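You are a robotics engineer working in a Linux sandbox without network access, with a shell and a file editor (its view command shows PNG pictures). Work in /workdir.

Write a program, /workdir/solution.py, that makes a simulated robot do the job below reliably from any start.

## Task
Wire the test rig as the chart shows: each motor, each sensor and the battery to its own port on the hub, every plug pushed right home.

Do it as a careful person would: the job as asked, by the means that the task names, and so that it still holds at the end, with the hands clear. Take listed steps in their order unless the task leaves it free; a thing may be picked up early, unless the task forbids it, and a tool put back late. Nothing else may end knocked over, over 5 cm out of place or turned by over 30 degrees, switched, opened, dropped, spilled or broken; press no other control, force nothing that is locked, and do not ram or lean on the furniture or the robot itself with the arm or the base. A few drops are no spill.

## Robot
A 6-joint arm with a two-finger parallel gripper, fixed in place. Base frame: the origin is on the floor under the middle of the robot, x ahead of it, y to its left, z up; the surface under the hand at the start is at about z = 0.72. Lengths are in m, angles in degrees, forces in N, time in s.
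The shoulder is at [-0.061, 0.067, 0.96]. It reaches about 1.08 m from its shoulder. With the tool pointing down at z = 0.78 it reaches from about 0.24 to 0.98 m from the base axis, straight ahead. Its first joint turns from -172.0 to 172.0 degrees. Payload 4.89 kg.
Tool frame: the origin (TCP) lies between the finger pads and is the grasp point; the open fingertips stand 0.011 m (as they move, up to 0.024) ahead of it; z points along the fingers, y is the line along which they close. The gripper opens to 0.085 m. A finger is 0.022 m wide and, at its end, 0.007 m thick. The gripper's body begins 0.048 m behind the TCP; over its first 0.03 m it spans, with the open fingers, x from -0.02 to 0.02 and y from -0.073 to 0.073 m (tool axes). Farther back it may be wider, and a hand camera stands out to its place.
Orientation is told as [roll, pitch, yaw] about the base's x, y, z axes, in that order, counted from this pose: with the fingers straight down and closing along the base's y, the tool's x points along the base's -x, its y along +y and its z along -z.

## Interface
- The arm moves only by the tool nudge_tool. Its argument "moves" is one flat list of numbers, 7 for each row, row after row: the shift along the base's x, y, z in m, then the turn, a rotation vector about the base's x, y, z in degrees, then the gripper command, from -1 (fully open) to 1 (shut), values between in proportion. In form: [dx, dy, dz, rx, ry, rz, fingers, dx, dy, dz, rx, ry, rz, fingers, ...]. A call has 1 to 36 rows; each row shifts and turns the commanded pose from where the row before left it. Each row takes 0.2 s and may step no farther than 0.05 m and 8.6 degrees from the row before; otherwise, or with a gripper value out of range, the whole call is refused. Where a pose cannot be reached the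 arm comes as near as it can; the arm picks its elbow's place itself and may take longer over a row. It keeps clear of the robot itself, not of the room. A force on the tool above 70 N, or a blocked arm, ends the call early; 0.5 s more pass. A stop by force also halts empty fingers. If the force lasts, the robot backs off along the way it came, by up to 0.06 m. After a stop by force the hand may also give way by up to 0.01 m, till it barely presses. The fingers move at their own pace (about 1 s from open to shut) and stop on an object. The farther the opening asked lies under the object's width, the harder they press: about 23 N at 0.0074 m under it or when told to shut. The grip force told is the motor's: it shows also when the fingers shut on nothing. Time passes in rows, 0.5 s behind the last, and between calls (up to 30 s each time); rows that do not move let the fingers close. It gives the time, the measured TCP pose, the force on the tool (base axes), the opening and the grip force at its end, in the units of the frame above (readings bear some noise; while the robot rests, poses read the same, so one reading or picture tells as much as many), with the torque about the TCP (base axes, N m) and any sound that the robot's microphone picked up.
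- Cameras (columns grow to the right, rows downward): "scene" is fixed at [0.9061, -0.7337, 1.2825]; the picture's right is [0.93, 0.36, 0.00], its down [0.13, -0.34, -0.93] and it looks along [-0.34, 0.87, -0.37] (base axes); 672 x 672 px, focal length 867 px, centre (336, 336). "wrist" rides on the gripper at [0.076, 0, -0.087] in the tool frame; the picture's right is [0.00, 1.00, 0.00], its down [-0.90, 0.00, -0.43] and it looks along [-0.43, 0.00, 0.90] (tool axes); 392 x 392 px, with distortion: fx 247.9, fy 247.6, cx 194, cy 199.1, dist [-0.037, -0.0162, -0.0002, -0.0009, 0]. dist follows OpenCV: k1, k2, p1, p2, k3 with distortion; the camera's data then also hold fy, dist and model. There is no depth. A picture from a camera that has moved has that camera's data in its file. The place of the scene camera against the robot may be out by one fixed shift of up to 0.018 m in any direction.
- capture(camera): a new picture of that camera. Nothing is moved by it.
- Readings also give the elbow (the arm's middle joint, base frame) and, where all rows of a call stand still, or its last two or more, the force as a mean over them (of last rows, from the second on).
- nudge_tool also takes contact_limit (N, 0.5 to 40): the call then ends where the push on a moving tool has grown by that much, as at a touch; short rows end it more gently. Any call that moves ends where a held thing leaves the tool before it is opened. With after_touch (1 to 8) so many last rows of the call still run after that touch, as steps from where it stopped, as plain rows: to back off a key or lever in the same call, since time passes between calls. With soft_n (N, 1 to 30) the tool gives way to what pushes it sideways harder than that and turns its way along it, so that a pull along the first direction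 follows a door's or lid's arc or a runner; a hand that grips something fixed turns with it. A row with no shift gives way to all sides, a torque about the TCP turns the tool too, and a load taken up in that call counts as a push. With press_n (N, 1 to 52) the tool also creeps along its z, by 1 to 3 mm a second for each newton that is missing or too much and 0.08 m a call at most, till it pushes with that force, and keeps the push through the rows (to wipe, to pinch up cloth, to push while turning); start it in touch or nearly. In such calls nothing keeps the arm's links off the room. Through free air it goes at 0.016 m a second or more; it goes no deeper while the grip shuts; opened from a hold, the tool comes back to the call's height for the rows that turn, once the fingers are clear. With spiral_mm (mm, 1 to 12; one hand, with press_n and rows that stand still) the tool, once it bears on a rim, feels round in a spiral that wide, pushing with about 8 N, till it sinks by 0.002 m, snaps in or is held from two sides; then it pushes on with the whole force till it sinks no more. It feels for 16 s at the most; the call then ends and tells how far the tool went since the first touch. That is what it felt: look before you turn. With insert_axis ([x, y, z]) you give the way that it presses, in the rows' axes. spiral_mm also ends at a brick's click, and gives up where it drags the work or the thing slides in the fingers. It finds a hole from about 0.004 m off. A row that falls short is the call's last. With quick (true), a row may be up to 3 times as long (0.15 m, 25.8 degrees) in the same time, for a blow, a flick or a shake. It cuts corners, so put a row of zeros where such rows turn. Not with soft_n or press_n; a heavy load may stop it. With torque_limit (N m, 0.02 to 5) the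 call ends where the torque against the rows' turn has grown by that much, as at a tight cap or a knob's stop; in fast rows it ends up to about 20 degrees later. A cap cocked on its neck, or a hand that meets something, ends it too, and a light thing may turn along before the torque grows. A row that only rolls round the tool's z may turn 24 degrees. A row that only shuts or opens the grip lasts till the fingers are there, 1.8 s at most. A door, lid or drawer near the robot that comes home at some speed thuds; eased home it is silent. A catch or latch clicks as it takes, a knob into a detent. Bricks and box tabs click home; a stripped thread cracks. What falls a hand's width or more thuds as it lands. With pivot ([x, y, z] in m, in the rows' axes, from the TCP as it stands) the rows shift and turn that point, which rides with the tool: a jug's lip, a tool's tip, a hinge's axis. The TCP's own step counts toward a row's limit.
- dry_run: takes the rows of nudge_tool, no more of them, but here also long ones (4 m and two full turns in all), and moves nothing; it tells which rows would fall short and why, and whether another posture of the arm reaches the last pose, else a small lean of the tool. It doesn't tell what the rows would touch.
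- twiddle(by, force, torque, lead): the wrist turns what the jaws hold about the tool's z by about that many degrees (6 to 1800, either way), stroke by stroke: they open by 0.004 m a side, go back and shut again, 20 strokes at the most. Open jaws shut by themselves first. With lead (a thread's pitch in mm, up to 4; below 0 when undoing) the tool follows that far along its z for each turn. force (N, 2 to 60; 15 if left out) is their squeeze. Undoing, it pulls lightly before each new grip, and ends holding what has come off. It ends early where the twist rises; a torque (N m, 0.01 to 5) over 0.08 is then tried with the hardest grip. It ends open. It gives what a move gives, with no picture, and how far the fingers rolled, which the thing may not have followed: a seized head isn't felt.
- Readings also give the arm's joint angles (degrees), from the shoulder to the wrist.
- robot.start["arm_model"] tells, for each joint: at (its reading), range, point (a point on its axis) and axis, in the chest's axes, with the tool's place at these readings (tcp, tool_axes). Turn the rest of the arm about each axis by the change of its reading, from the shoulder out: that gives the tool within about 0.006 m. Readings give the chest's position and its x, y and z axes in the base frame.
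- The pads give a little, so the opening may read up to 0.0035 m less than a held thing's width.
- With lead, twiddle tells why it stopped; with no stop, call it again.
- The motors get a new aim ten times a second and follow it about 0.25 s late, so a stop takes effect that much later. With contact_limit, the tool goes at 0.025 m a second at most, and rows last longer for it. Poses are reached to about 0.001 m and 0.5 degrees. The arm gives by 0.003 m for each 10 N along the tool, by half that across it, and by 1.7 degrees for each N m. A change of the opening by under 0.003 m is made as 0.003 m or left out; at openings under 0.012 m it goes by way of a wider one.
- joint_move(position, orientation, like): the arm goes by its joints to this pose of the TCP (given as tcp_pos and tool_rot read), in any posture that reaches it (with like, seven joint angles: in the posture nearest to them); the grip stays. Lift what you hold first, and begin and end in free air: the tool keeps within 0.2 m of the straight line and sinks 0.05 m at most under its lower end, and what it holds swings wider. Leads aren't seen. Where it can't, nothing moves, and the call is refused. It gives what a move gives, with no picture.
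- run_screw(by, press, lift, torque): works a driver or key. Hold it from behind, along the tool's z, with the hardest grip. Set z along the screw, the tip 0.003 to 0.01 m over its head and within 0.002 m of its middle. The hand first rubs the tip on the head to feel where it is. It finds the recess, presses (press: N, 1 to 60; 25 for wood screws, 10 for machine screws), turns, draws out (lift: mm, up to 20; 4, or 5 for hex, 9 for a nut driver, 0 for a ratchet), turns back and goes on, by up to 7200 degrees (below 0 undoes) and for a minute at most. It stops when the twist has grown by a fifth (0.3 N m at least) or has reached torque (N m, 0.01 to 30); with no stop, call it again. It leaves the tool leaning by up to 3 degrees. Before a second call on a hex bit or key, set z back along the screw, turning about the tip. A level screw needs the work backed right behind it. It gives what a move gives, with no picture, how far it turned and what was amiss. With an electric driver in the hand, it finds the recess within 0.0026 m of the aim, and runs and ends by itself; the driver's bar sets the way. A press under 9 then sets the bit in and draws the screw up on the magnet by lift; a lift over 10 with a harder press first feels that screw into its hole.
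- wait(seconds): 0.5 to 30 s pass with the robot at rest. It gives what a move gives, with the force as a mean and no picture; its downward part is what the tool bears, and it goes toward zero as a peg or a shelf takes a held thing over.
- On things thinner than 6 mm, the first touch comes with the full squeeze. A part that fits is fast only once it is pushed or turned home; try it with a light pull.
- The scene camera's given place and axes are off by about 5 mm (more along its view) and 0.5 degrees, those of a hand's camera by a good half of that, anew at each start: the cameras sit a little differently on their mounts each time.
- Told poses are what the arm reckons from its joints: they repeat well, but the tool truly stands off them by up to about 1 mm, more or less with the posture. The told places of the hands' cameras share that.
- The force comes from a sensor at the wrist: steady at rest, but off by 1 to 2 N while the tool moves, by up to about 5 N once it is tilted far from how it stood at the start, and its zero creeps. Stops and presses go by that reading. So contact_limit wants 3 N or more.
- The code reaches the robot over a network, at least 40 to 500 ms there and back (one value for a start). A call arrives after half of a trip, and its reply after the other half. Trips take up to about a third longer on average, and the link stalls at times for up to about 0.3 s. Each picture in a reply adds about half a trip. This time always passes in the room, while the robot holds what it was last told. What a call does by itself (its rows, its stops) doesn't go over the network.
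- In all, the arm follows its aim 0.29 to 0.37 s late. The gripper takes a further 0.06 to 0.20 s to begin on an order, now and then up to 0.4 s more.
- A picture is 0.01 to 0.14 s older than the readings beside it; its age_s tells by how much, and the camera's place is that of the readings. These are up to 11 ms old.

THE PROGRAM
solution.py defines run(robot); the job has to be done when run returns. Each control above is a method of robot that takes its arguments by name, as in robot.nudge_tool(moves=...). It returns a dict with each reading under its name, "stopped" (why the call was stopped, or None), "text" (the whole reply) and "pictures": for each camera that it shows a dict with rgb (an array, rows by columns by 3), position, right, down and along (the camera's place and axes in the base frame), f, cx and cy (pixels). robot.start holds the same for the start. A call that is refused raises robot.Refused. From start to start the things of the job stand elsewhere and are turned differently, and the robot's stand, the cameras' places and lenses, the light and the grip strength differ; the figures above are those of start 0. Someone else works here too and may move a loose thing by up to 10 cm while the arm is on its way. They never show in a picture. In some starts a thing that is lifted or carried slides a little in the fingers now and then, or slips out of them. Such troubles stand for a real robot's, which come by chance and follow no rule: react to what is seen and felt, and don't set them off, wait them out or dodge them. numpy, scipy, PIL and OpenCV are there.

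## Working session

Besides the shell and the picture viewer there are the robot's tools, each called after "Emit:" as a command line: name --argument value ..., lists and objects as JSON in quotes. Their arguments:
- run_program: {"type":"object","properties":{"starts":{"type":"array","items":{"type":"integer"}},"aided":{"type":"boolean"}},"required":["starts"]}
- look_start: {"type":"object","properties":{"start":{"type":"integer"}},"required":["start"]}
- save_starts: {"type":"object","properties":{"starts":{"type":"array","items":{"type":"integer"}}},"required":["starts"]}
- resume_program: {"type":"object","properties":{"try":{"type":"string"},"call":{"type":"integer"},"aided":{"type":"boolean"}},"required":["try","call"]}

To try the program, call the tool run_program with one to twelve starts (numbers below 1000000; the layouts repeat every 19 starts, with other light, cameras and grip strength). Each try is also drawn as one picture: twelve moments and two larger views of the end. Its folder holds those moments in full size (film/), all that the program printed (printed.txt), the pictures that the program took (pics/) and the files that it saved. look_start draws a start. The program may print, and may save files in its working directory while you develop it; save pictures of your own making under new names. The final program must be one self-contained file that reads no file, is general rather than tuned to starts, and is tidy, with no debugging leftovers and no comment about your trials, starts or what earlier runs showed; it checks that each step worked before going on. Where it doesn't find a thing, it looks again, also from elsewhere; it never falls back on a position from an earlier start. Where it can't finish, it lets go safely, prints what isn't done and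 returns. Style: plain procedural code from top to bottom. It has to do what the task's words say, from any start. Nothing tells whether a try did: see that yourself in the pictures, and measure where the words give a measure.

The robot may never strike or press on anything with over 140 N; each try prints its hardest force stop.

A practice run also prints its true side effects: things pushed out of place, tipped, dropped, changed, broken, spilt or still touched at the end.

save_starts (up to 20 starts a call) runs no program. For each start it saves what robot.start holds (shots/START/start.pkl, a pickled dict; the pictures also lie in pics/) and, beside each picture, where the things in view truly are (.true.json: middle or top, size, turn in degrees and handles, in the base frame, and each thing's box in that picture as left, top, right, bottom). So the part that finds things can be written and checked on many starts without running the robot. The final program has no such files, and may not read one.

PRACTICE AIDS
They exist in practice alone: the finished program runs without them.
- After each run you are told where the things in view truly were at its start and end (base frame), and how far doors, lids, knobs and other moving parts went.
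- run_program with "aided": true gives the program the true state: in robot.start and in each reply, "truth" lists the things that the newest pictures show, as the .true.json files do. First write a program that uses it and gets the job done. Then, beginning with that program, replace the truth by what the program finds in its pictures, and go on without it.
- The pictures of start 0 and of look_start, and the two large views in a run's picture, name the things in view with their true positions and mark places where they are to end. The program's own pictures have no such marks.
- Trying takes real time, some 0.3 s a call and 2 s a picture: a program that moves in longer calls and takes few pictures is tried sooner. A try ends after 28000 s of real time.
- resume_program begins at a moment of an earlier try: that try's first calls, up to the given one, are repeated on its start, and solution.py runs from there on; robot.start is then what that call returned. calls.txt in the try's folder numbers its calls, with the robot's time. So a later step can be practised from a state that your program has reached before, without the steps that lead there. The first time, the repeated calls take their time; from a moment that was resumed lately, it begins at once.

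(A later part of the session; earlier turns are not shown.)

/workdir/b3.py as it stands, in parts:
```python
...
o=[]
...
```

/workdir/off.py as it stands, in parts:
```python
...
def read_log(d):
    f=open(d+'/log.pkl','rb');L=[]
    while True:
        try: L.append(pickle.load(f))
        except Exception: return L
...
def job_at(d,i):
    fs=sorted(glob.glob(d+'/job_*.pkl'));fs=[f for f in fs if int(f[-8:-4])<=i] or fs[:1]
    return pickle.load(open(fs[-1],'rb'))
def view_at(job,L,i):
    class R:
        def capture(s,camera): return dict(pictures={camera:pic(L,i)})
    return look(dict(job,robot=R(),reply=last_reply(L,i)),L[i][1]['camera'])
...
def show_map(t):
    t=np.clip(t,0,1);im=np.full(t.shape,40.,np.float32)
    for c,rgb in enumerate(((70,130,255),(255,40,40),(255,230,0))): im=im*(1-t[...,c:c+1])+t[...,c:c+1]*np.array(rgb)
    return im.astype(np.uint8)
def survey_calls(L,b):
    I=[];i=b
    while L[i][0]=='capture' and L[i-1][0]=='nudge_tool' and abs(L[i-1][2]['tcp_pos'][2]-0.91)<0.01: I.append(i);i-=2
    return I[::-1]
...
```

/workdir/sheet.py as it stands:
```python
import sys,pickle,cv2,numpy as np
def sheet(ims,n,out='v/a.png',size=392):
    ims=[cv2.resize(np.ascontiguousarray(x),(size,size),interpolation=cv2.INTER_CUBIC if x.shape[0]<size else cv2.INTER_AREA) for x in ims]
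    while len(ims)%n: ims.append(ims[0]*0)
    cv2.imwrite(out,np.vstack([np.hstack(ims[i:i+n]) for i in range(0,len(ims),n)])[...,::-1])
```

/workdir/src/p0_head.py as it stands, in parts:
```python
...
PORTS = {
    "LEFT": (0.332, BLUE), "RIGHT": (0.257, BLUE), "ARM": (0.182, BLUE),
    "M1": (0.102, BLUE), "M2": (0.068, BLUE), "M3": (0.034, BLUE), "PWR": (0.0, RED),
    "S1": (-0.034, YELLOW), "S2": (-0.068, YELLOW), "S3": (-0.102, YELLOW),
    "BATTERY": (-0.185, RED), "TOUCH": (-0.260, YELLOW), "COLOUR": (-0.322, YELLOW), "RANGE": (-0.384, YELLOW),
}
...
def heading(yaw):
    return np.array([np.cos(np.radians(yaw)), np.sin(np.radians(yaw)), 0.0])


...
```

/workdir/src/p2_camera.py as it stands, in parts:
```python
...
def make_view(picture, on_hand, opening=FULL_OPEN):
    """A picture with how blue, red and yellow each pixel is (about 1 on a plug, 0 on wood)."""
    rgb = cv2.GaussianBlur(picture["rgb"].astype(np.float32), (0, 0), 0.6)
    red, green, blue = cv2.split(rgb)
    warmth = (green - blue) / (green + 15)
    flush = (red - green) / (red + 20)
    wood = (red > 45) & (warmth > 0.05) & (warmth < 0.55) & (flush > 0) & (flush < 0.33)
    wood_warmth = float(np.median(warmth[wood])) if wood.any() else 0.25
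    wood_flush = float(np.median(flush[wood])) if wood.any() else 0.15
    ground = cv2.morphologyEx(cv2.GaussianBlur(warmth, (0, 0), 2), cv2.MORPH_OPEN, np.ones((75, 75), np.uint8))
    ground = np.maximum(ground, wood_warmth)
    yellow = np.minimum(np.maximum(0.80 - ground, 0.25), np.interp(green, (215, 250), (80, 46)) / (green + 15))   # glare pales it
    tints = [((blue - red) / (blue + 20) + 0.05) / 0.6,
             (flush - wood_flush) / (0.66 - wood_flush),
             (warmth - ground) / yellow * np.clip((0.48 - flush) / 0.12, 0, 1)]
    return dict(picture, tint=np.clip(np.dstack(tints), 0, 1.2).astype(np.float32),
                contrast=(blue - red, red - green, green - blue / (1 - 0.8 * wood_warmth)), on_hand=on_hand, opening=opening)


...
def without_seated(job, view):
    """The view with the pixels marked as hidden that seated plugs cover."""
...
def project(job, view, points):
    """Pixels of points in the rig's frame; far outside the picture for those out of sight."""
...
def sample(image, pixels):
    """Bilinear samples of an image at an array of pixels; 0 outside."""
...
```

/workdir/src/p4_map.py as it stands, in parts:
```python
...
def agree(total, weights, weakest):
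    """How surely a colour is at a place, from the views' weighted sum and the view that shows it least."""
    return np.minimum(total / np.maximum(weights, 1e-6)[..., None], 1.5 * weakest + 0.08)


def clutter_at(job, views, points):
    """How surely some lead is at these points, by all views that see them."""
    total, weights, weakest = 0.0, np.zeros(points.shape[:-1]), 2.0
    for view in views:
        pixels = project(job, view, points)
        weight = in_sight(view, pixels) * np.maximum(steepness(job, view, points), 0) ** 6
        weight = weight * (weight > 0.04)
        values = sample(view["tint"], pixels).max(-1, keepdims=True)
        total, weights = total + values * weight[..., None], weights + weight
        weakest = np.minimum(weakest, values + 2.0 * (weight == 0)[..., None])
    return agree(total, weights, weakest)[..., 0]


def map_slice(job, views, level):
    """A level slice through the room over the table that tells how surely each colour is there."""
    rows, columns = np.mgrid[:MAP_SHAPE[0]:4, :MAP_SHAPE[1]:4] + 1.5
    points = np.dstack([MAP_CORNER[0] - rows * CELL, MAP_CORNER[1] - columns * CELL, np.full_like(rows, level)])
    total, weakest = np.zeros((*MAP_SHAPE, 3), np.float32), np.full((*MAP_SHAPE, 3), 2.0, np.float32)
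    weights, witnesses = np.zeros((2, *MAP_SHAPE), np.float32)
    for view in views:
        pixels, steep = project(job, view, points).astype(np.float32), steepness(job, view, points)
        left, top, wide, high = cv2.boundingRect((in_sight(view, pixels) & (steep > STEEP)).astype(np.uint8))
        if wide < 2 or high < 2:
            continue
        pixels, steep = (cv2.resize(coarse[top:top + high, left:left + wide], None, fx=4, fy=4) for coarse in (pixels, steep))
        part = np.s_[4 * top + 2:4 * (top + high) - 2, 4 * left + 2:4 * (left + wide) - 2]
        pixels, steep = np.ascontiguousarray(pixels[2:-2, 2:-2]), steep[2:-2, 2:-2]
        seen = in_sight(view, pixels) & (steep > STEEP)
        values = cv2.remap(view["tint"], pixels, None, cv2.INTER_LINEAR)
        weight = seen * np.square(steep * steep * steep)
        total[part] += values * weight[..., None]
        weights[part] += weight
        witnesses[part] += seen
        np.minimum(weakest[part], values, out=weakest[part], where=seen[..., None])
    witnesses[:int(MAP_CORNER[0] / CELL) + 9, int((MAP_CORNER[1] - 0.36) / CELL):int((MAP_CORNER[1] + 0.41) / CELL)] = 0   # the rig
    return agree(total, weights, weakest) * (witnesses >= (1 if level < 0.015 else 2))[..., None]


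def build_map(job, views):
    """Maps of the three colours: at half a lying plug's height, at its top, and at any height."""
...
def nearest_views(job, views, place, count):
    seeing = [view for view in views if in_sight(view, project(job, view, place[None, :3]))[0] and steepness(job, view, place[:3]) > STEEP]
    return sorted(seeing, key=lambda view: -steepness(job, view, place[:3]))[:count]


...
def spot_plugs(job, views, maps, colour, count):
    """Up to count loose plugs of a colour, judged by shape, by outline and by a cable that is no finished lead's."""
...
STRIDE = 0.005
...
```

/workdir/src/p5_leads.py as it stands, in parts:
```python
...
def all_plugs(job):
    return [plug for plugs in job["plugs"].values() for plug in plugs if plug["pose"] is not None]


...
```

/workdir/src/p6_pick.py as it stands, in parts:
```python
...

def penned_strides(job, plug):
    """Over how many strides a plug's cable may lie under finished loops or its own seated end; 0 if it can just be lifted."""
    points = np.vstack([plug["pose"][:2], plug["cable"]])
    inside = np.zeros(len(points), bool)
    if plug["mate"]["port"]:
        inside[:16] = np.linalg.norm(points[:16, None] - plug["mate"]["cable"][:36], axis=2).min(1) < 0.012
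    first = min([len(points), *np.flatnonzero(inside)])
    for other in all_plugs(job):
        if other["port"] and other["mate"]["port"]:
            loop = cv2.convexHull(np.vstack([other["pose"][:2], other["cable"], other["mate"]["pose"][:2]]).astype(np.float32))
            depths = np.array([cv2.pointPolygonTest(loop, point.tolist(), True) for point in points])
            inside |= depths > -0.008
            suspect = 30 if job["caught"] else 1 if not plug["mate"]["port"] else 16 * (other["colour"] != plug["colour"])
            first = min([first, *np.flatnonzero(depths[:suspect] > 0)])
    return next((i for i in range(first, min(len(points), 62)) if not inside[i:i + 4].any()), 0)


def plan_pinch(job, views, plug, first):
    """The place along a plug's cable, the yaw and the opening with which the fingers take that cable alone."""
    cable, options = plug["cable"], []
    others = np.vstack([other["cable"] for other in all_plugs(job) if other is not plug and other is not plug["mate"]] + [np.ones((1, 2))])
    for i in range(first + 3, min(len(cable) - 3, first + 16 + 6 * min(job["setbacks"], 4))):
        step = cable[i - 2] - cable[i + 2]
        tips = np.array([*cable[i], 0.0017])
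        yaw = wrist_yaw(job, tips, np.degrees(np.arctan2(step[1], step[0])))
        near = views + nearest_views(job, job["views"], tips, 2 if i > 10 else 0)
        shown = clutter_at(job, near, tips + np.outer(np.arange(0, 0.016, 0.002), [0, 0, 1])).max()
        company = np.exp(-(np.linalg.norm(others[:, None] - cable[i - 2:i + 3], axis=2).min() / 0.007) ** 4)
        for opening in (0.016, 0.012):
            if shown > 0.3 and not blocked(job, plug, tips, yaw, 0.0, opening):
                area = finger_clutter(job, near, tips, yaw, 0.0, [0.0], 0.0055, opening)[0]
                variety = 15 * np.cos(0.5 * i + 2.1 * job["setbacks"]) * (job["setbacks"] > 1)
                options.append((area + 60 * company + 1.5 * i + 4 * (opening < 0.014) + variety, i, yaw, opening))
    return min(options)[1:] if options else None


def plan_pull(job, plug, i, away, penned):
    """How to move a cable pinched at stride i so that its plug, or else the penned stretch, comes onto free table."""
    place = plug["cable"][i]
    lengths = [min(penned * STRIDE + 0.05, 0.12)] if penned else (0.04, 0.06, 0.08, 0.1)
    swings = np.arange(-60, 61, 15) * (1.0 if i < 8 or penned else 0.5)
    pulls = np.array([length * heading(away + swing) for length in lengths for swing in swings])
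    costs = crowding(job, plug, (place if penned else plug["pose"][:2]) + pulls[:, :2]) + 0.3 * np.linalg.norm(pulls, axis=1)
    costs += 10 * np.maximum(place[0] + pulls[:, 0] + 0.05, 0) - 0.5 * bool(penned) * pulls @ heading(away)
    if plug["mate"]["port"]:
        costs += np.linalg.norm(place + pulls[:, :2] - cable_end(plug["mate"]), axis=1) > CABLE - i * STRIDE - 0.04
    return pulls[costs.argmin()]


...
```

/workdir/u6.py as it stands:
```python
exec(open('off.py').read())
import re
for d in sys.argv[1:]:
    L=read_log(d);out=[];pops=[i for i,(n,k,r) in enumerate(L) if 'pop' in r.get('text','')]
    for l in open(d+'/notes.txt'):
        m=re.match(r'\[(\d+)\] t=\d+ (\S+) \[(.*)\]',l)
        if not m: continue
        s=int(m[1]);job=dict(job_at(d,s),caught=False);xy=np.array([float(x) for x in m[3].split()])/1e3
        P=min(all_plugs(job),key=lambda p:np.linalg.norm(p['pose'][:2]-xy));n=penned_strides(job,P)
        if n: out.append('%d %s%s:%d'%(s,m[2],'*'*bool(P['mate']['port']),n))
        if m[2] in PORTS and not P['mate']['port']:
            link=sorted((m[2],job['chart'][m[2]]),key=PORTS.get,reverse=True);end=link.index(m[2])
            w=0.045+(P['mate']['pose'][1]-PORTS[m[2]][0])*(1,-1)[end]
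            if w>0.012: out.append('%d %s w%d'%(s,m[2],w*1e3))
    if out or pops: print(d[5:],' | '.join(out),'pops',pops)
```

View /workdir/v/a.png

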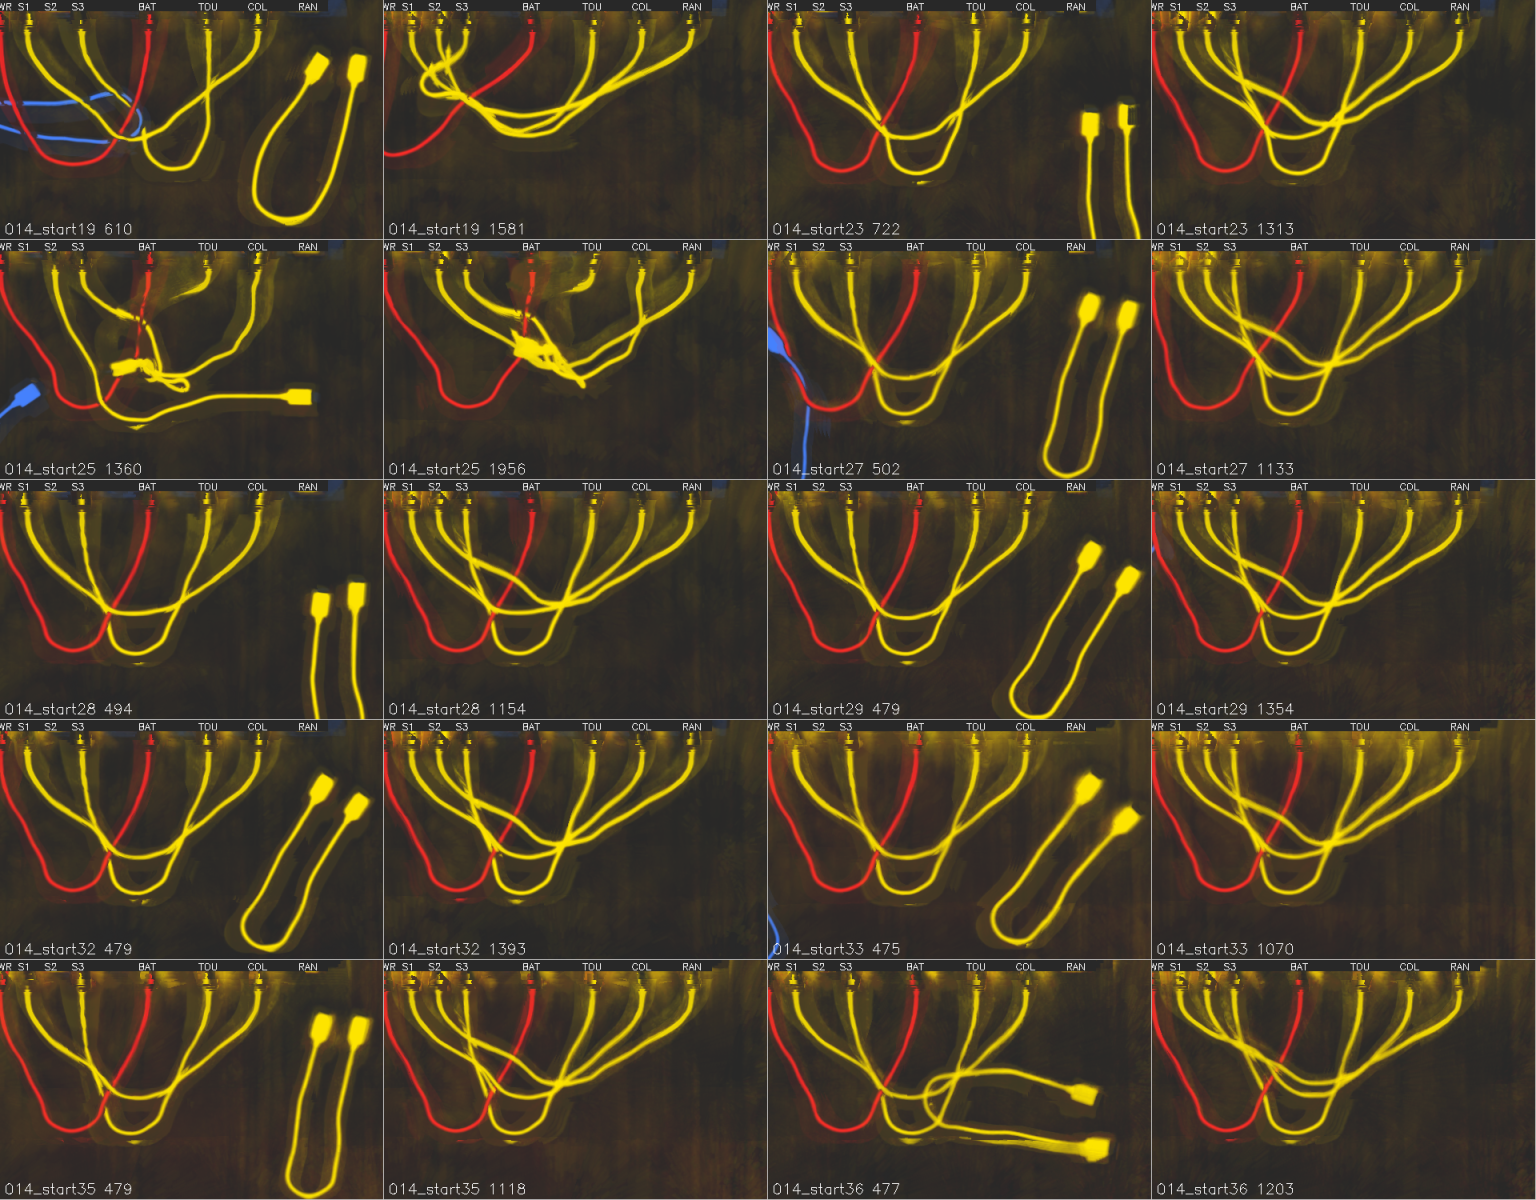

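```bash
cd /workdir; cat > u7.py <<'E'
exec(open('off.py').read())
d='runs/014_start23';L=read_log(d);out=[]
for s,p in ((142,(-0.13,-0.449,0.014)),(142,(-0.134,-0.329,0.014)),(632,(-0.15,-0.42,0.014))):
    job=job_at(d,s);V=nearest_views(job,[view_at(job,L,i) for i in survey_calls(L,s)],np.array(p),8);row=[];row2=[]
    for v in V:
        u=project(job,v,np.array([p]))[0].round().astype(int);h=36
        for im,r in ((v['rgb'],row),(show_map(v['tint']),row2)):
            r.append(cv2.resize(cv2.copyMakeBorder(im,h,h,h,h,0)[u[1]:u[1]+2*h,u[0]:u[0]+2*h][::-1,::-1],(180,180),interpolation=cv2.INTER_CUBIC))
        print(v['rgb'][u[1],u[0]],v['rgb'][min(u[1]+25,391),u[0]],end='; ')
    print()
    for r in (row,row2): out.append(np.hstack(r+[r[0]*0]*(8-len(r))))
cv2.imwrite('v/a.png',np.vstack(out)[...,::-1])
E
python3 u7.py
```

```text
[254 254 110] [212 191 153]; [255 255 111] [229 207 165]; [252 253 181] [199 191 168]; [255 254  92] [243 220 172]; [255 253 145] [254 240 187]; [253 254 220] [239 220 183]; [255 254 102] [248 223 173]; 
[255 253 111] [243 219 173]; [254 254 110] [237 212 168]; [255 255 105] [255 236 185]; [255 240 100] [218 196 154]; [255 254 156] [239 220 187]; [252 244  97] [226 202 160]; [253 255 125] [248 222 175]; [255 255 209] [241 220 182]; 
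[205 180 136] [230 205 161]; [203 179 137] [230 207 162]; [218 193 153] [177 157 122]; [193 171 130] [227 202 160]; [204 182 146] [193 171 135]; [178 154 112] [239 215 169]; [183 161 120] [226 202 156]; 
```

View /workdir/v/a.png

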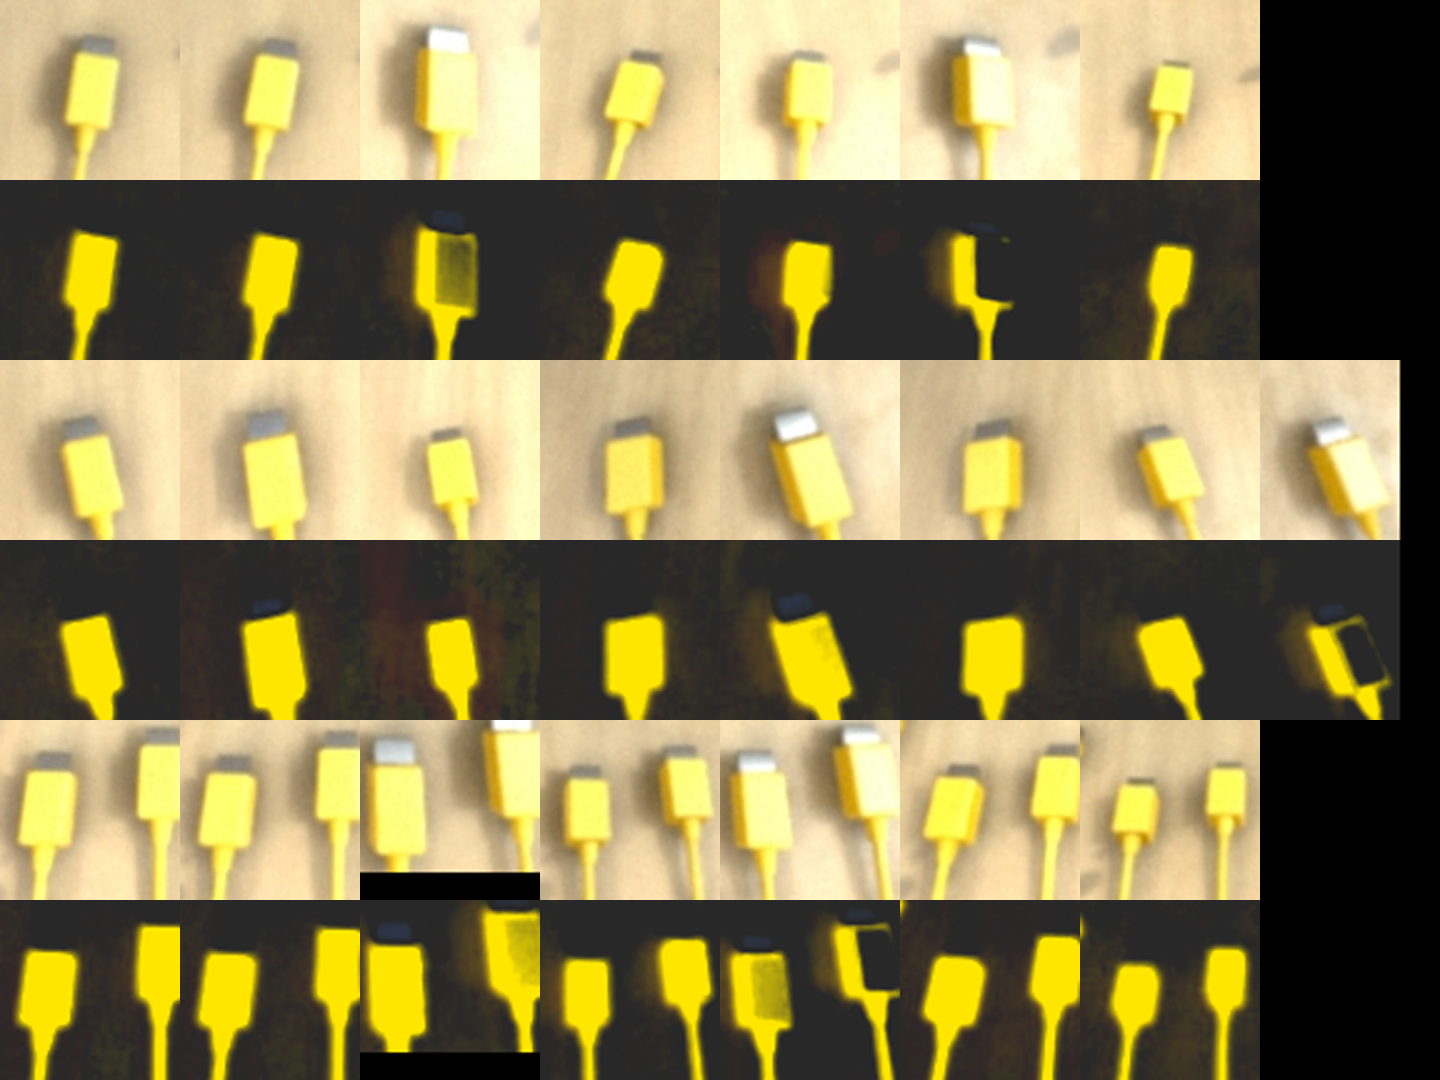

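```bash
cd /workdir; cat > u8.py <<'E'
exec(open('off.py').read())
for a in sys.argv[1:]:
    d,s,n=a.split(':');d='runs/'+d;s=int(s);L=read_log(d);job=job_at(d,s);I=survey_calls(L,s);o=[]
    for J in (I[:int(n)],I):
        V=[without_seated(job,view_at(job,L,i)) for i in J];M=build_map(job,V)
        o.append([round(float(p['sureness']),1) for p in spot_plugs(job,V,M,YELLOW,6-sum(PORTS[n][1]==YELLOW for n in job['seated']))])
    print(a,o)
E
A="014_start23:82:10 014_start23:142:8 014_start23:196:8 014_start23:328:8 014_start23:632:12"; python3 u8.py $A
python3 - <<'E'
s=open('src/p2_camera.py').read()
s=s.replace('''    return dict(picture, tint=np.clip(np.dstack(tints), 0, 1.2).astype(np.float32),
''','''    return dict(picture, tint=np.clip(np.dstack(tints), 0, 1.2).astype(np.float32), glare=((green > 246) & (blue > 150)).astype(np.uint8),
''')
open('src/p2_camera.py','w').write(s)
s=open('src/p4_map.py').read()
s=s.replace('''        weakest = np.minimum(weakest, values + 2.0 * (weight == 0)[..., None])
''','''        weakest = np.minimum(weakest, values + 2.0 * ((weight == 0) | (sample(view["glare"], pixels) > 0))[..., None])
''').replace('''        np.minimum(weakest[part], values, out=weakest[part], where=seen[..., None])
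''','''        plain = seen & (cv2.remap(view["glare"], pixels, None, cv2.INTER_NEAREST) == 0)
        np.minimum(weakest[part], values, out=weakest[part], where=plain[..., None])
''').replace("from the views' weighted sum and the view that shows it least.","from the views' weighted sum and the view that, without glare, shows it least.")
open('src/p4_map.py','w').write(s)
s=open('src/p6_pick.py').read()
old=s[s.index('def penned_strides'):s.index('def plan_pinch')]
new='''def penned_strides(job, plug):
    """Over how many strides a plug's cable may lie under finished loops or its own seated end; 0 if it can just be lifted."""
    points, mate = np.vstack([plug["pose"][:2], plug["cable"]]), plug["mate"]
    inside, first = np.zeros(len(points), bool), len(points)
    for other in all_plugs(job):
        if other["port"] and other["mate"]["port"]:
            loop = cv2.convexHull(np.vstack([other["pose"][:2], other["cable"], other["mate"]["pose"][:2]]).astype(np.float32))
            depths = np.array([cv2.pointPolygonTest(loop, point.tolist(), True) for point in points])
            inside |= depths > -0.008
            suspect = 30 if job["caught"] else 1 if not mate["port"] else 16 * (other["colour"] != plug["colour"])
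            first = min([first, *np.flatnonzero(depths[:suspect] > 0)])
    overhung = np.flatnonzero(np.linalg.norm(points[:10, None] - mate["cable"][:36], axis=2).min(1) < 0.012) if mate["port"] else ()
    return next((i for i in range(first, min(len(points), 62)) if not inside[i:i + 4].any()), max(overhung, default=-1) + 1)


'''
s=s.replace(old,new)
s=s.replace('''    lengths = [min(penned * STRIDE + 0.05, 0.12)] if penned else (0.04, 0.06, 0.08, 0.1)
''','''    lengths = np.linspace(0.04, min(penned * STRIDE + 0.05, 0.12) if penned else 0.1, 4)
''').replace('''- 0.5 * bool(penned) * pulls @ heading(away)''','''- 4 * bool(penned) * pulls @ heading(away)''')
open('src/p6_pick.py','w').write(s)
E
python3 u8.py $A; python3 u6.py runs/014_start{25,29,36}; grep -n "def plan_pull" -A12 src/p6_pick.py
```

```text
014_start23:82:10 [[4.4, 4.4, 4.4, 4.4, 4.1], [4.5, 4.5, 4.4, 4.4, 4.1]]
014_start23:142:8 [[4.5, 4.4, 4.4, 3.9], [4.5, 4.4, 4.4, 4.0]]
014_start23:196:8 [[4.5, 4.5, 4.4, 4.4, 4.2], [4.5, 4.5, 4.5, 4.4, 4.0]]
014_start23:328:8 [[4.5, 4.5, 4.4, 4.4, 3.3], [4.5, 4.5, 4.5, 4.4, 3.4, 3.0]]
014_start23:632:12 [[4.5, 4.4, 4.4], [4.4, 4.3, 2.9, 2.9]]
014_start23:82:10 [[4.5, 4.4, 4.4, 4.4, 4.4, 4.2], [4.5, 4.5, 4.5, 4.4, 4.4, 4.3]]
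014_start23:142:8 [[4.5, 4.4, 4.4, 4.3, 4.3, 4.1], [4.5, 4.5, 4.4, 4.4, 4.4, 4.3]]
014_start23:196:8 [[4.5, 4.5, 4.4, 4.4, 4.3, 4.0], [4.5, 4.5, 4.5, 4.5, 4.4, 4.4]]
014_start23:328:8 [[4.5, 4.5, 4.4, 4.4, 4.4, 4.2], [4.5, 4.5, 4.5, 4.5, 4.5, 4.5]]
014_start23:632:12 [[4.5, 4.5, 4.4, 4.2], [4.5, 4.5, 4.4, 4.4]]
014_start25 389 B>45:5 | 494 COLOUR w24 | 537 S1*:1 | 574 S1*:3 | 714 COLOUR*:10 | 848 COLOUR:4 | 981 B>45:10 | 1052 S1*:11 | 1130 S1*:1 pops [590, 732, 1071]
014_start29 951 RIGHT w19 | 1027 RIGHT*:1 pops []
014_start36 914 M3*:2 | 952 M3*:10 pops []
213:def plan_pull(job, plug, i, away, penned):
214-    """How to move a cable pinched at stride i so that its plug, or else the penned stretch, comes onto free table."""
215-    place = plug["cable"][i]
216-    lengths = np.linspace(0.04, min(penned * STRIDE + 0.05, 0.12) if penned else 0.1, 4)
217-    swings = np.arange(-60, 61, 15) * (1.0 if i < 8 or penned else 0.5)
218-    pulls = np.array([length * heading(away + swing) for length in lengths for swing in swings])
219-    costs = crowding(job, plug, (place if penned else plug["pose"][:2]) + pulls[:, :2]) + 0.3 * np.linalg.norm(pulls, axis=1)
220-    costs += 10 * np.maximum(place[0] + pulls[:, 0] + 0.05, 0) - 4 * bool(penned) * pulls @ heading(away)
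221-    if plug["mate"]["port"]:
222-        costs += np.linalg.norm(place + pulls[:, :2] - cable_end(plug["mate"]), axis=1) > CABLE - i * STRIDE - 0.04
223-    return pulls[costs.argmin()]
224-
225-
```

```bash
cd /workdir && ls && wc -l src/*.py && cat mk.sh
```

```text
__pycache__
a1.py
a2.py
a3.py
a4.py
a5.py
a6.py
a7.py
b1.py
b2.py
b3.py
b4.py
b5.py
b6.py
brief.py
c1.py
c2.py
c3.py
c4.py
c5.py
cache
cal0.pkl
calls.py
exp_base.py
fake.py
fin.py
force.py
maps.py
mk.sh
off.py
pics
pics.py
r1.py
r2.py
r3.py
r4.py
raw.py
resume.txt
runs
sheet.py
shots
solution.py
src
src_old1
src_old2
src_old3
src_old4
src_old5
src_old6
start0
t1.py
t2.py
t3.py
t4.py
t5.py
t6.py
t7.py
tr_cov.py
tr_cov2.py
tr_eval.py
tr_make.py
tr_show.py
tr_view.py
u1.py
u2.py
u3.py
u4.py
u5.py
u6.py
u7.py
u8.py
v
   66 src/dbg_tail.py
   77 src/p0_head.py
   91 src/p1_motion.py
   99 src/p2_camera.py
  115 src/p3_rig.py
   76 src/p3z_chart.py
  286 src/p4_map.py
  147 src/p5_leads.py
  244 src/p6_pick.py
  215 src/p7_insert.py
  164 src/p8_plan.py
   14 src/x_collect.py
  102 src/x_exp2.py
 1696 total
cd /workdir; export LC_ALL=C; cat src/p*.py src/dbg_tail.py > solution.py; python3 -m py_compile solution.py
```

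```bash
cd /workdir && cat src/p0_head.py src/p1_motion.py src/p2_camera.py
```

```text
"""Wire the test rig as its chart shows.

The hand camera is calibrated on the rig's ports and the chart is read. Then,
lead by lead, the loose plugs are found and their cables traced, and each plug
is picked up from above and pushed level into its port until it snaps home.

All planning is done in the rig's frame: the origin lies on the table under the
hub's PWR port, x points into the ports, y to the left and z up (m, degrees).
"""
import collections
import itertools

import cv2
import numpy as np
from scipy import ndimage
from scipy.optimize import least_squares, linear_sum_assignment
from scipy.spatial.transform import Rotation

COLOURS = BLUE, RED, YELLOW = 0, 1, 2

# The rig's ports from left to right: place along the rig, colour.
PORTS = {
    "LEFT": (0.332, BLUE), "RIGHT": (0.257, BLUE), "ARM": (0.182, BLUE),
    "M1": (0.102, BLUE), "M2": (0.068, BLUE), "M3": (0.034, BLUE), "PWR": (0.0, RED),
    "S1": (-0.034, YELLOW), "S2": (-0.068, YELLOW), "S3": (-0.102, YELLOW),
    "BATTERY": (-0.185, RED), "TOUCH": (-0.260, YELLOW), "COLOUR": (-0.322, YELLOW), "RANGE": (-0.384, YELLOW),
}
# The devices in the order in which they are wired: on each side from the hub outward.
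DEVICES = ("TOUCH", "BATTERY", "COLOUR", "RANGE", "ARM", "RIGHT", "LEFT")
TABLE_Z = 0.72
PORT_Z = 0.032
BEZEL = (0.026, 0.020)
HOLES = ((0.014, 0.010), (0.0066, 0.0066), (0.017, 0.007))

BODY = np.array([0.028, 0.018, 0.015])      # a plug's body: length, width, height
NOSE = (0.012, 0.009, 0.009)                # by colour
RELIEF = 0.009
CABLE = 0.412                               # between the two strain reliefs
CORNERS = np.array(list(itertools.product((-1, 1), repeat=3)))

FULL_OPEN = 0.085
TIP = 0.0238                                # how far the nearly shut fingertips stand below the TCP
WRIST_BACK = 0.242                          # from the TCP to the wrist
SHOULDER = np.array([0.06, 0.0, 0.96])      # on the first joint's axis, in the base frame
REACH = 0.79                                # of upper arm and forearm, with some to spare

MOST_ROUNDS = 75
MOST_TRIES = 12                             # for one port, and for clearing the way for one lead


def turn(yaw=0.0, pitch=0.0, roll=0.0):
    return Rotation.from_euler("xyz", [roll, pitch, yaw], degrees=True).as_matrix()


def heading(yaw):
    return np.array([np.cos(np.radians(yaw)), np.sin(np.radians(yaw)), 0.0])


def wrap(angle):
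    return (angle + 180.0) % 360.0 - 180.0


def port_place(name):
    return np.array([0.0, PORTS[name][0], PORT_Z])


def ports_of(colour):
    return [name for name in PORTS if PORTS[name][1] == colour]


def seated_pose(name):
    return np.array([-BODY[0] / 2, PORTS[name][0], PORT_Z, 0.0, 0.0, 0.0])


def on_plug(pose, points):
    """Points given in a plug's frame (x toward the nose), in the rig's; pose: x, y, z, yaw, pitch, roll."""
    return pose[:3] + np.asarray(points) @ turn(*pose[3:]).T


# ---------------------------------------------------------------- moving the arm

def rig_frame(job):
    """The rig's origin and axes in the base frame."""
    return job["rig"][:3], turn(job["rig"][3])


def tool_pose(job):
    """The measured place, yaw, pitch and roll of the tool in the rig's frame; the yaw counts on through half turns."""
    origin, axes = rig_frame(job)
    roll, pitch, yaw = job["reply"]["tool_rot"]
    joints = job["reply"]["joint angles"]
    wound = joints[0] - joints[-1]
    return np.array([*((job["reply"]["tcp_pos"] - origin) @ axes), wound + wrap(yaw - wound) - job["rig"][3], pitch, roll])


def tool_force(job):
    return np.array(job["reply"]["contact_force"]) @ rig_frame(job)[1]


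def wrist_allows(job, place, yaw):
    origin, axes = rig_frame(job)
    x, y, _ = origin + axes @ place[:3]
    return abs(np.degrees(np.arctan2(y, x)) - 8 - job["rig"][3] - yaw) < 160


def spare_reach(job, place, yaw=0.0, pitch=0.0, roll=0.0):
    """How much farther out the arm could still put the tool in this pose."""
    origin, axes = rig_frame(job)
    wrist = origin + axes @ (np.asarray(place)[:3] + turn(yaw, pitch, roll) @ [0, 0, WRIST_BACK]) - SHOULDER
    return REACH - np.hypot(np.hypot(*wrist[:2]) - 0.1, wrist[2])


def within_reach(job, place, yaw=0.0, pitch=0.0):
    """The place itself or, if it is too far out, the nearest one that the arm reaches."""
    origin, axes = rig_frame(job)
    inward = ((SHOULDER - origin) @ axes - place) * [1, 1, 0]
    return place + inward / np.linalg.norm(inward) * max(-spare_reach(job, place, yaw, pitch), 0.0)


def send_rows(job, steps, width, options):
    """Sends steps (shift and turn in the base frame) and notes what is heard; False if the arm was stopped."""
    if width is not None:
        job["width"] = width
    grip = np.clip(1.0 - 2.0 * job["width"] / FULL_OPEN, -1.0, 1.0)
    for first in range(0, len(steps), 36):
        rows = [float(value) for step in steps[first:first + 36] for value in (*step, grip)]
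        job["reply"] = job["robot"].nudge_tool(moves=rows, **options)
        job["heard"] += " ".join(line for line in job["reply"]["text"].splitlines() if "heard" in line)
        if job["reply"]["stopped"]:
            return False
    return True


def move(job, place, yaw=0.0, pitch=0.0, roll=0.0, width=None, step=0.04, rest=0, **options):
    """Moves in a straight line to a pose in the rig's frame; False if the arm was stopped."""
    start, axes = tool_pose(job), rig_frame(job)[1]
    change = np.array([*place[:3], yaw, pitch, roll]) - start
    count = int(max(1, np.ceil(np.linalg.norm(change[:3]) / step), np.ceil(np.abs(change[3:]).sum() / 8.0)))
    turns = [axes @ turn(*(start + change * i / count)[3:]) for i in range(count + 1)]
    steps = [(*(axes @ change[:3] / count), *Rotation.from_matrix(after @ before.T).as_rotvec(degrees=True))
             for before, after in zip(turns, turns[1:])]
    return send_rows(job, steps + [np.zeros(6)] * rest, width, options)


def shift(job, by, width=None, step=0.02, rest=0, **options):
    """Shifts the commanded pose without turning it; False if the arm was stopped."""
    by = rig_frame(job)[1] @ np.asarray(by, float)
    count = int(max(1, np.ceil(np.linalg.norm(by) / step)))
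    return send_rows(job, [(*(by / count), 0, 0, 0)] * count + [np.zeros(6)] * rest, width, options)


def home_in(job, place, yaw=0.0, pitch=0.0):
    """Corrects the tool's pose in free air till it reads right."""
    for _ in range(3):
        error = np.abs(tool_pose(job) - [*place[:3], yaw, pitch, 0])
        if error[:3].max() < 0.0005 and error[3:].max() < 0.6:
            break
        if not move(job, place, yaw, pitch, step=0.005, rest=1, contact_limit=6):
            break


def rise(job, height):
    shift(job, (0, 0, max(height - tool_pose(job)[2], 0.0)), step=0.03)


def set_grip(job, width):
    shift(job, (0, 0, 0), width=width)
    return job["reply"]["gripper_width"]

# ---------------------------------------------------------------- pictures

def make_view(picture, on_hand, opening=FULL_OPEN):
    """A picture with how blue, red and yellow each pixel is (about 1 on a plug, 0 on wood)."""
    rgb = cv2.GaussianBlur(picture["rgb"].astype(np.float32), (0, 0), 0.6)
    red, green, blue = cv2.split(rgb)
    warmth = (green - blue) / (green + 15)
    flush = (red - green) / (red + 20)
    wood = (red > 45) & (warmth > 0.05) & (warmth < 0.55) & (flush > 0) & (flush < 0.33)
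    wood_warmth = float(np.median(warmth[wood])) if wood.any() else 0.25
    wood_flush = float(np.median(flush[wood])) if wood.any() else 0.15
    ground = cv2.morphologyEx(cv2.GaussianBlur(warmth, (0, 0), 2), cv2.MORPH_OPEN, np.ones((75, 75), np.uint8))
    ground = np.maximum(ground, wood_warmth)
    yellow = np.minimum(np.maximum(0.80 - ground, 0.25), np.interp(green, (215, 250), (80, 46)) / (green + 15))   # glare pales it
    tints = [((blue - red) / (blue + 20) + 0.05) / 0.6,
             (flush - wood_flush) / (0.66 - wood_flush),
             (warmth - ground) / yellow * np.clip((0.48 - flush) / 0.12, 0, 1)]
    return dict(picture, tint=np.clip(np.dstack(tints), 0, 1.2).astype(np.float32), glare=((green > 246) & (blue > 150)).astype(np.uint8),
                contrast=(blue - red, red - green, green - blue / (1 - 0.8 * wood_warmth)), on_hand=on_hand, opening=opening)


def look(job, camera="wrist"):
    picture = job["robot"].capture(camera=camera)["pictures"][camera]
    return make_view(picture, camera == "wrist", job["reply"]["gripper_width"])


def look_from(job, place):
    """A view from a place over the table, or from as near to it as the arm reaches."""
    move(job, within_reach(job, place), width=FULL_OPEN, rest=1)
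    return look(job)


def without_seated(job, view):
    """The view with the pixels marked as hidden that seated plugs cover."""
    hidden = np.zeros(view["rgb"].shape[:2], np.uint8)
    for name in job["seated"]:
        pixels = project(job, view, on_plug(seated_pose(name), CORNERS * (BODY / 2 + 0.0015)))
        if np.abs(pixels).max() < 2000:
            cv2.fillConvexPoly(hidden, cv2.convexHull(np.round(pixels).astype(np.int32)), 1)
    return dict(view, hidden=hidden)


def camera_pose(job, view):
    """A view's place and axes (right, down, along) in the rig's frame."""
    place = np.array(view["position"], float)
    axes = np.column_stack([view["right"], view["down"], view["along"]])
    if view["on_hand"]:
        place = place + axes @ job["mount"][:3]
        axes = axes @ Rotation.from_rotvec(job["mount"][3:]).as_matrix()
    origin, rig_axes = rig_frame(job)
    return (place - origin) @ rig_axes, rig_axes.T @ axes


def project(job, view, points):
    """Pixels of points in the rig's frame; far outside the picture for those out of sight."""
    place, axes = camera_pose(job, view)
    local = (points - place) @ axes
    depth = np.maximum(local[..., 2], 1e-3)
    x, y = local[..., 0] / depth, local[..., 1] / depth
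    k1, k2, p1, p2 = view.get("dist", (0, 0, 0, 0))[:4]
    r2 = np.minimum(x * x + y * y, 1.6)
    gain = 1 + k1 * r2 + k2 * r2 * r2
    x, y = x * gain + 2 * p1 * x * y + p2 * (r2 + 2 * x * x), y * gain + p1 * (r2 + 2 * y * y) + 2 * p2 * x * y
    pixels = np.stack([view["cx"] - 0.5 + view["f"] * x, view["cy"] - 0.5 + view.get("fy", view["f"]) * y], -1)
    return np.where(local[..., 2:] > 0.02, np.clip(pixels, -9999, 9999), -9999.0)


def point_at_height(job, view, pixel, height):
    place, axes = camera_pose(job, view)
    matrix = np.array([[view["f"], 0, view["cx"] - 0.5], [0, view.get("fy", view["f"]), view["cy"] - 0.5], [0, 0, 1]])
    flat = cv2.undistortPoints(np.array([[pixel]], float), matrix, np.array(view.get("dist", [0.0] * 5), float))
    ray = axes @ np.append(flat.ravel(), 1.0)
    return place + ray * (height - place[2]) / min(ray[2], -1e-3)


def sample(image, pixels):
    """Bilinear samples of an image at an array of pixels; 0 outside."""
    flat = pixels.reshape(-1, 2).astype(np.float32)
    rows = -(-len(flat) // 1024)
    grid = np.zeros((rows * 1024, 2), np.float32)
    grid[:len(flat)] = flat
    values = cv2.remap(image, grid.reshape(rows, 1024, 2), None, cv2.INTER_LINEAR)
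    return values.reshape(rows * 1024, -1)[:len(flat)].reshape(pixels.shape[:-1] + image.shape[2:])


def in_sight(view, pixels):
    """Which pixels lie in the picture and are not hidden by the gripper or a seated plug."""
    rows, columns = view["rgb"].shape[:2]
    u, v = pixels[..., 0], pixels[..., 1]
    inside = (u > 1) & (u < columns - 2) & (v > 1) & (v < rows - 2)
    if "hidden" in view:
        inside &= view["hidden"][np.clip(v, 0, rows - 1).astype(int), np.clip(u, 0, columns - 1).astype(int)] == 0
    if not view["on_hand"]:
        return inside
    gap = view["f"] * view["opening"] / 2 / 0.145 - 8
    tips = view["cy"] + 12 + 16 * (view["opening"] / FULL_OPEN) ** 2
    return inside & ((v < tips) | ((np.abs(u - view["cx"]) < gap) & (v < rows - 60)))
```

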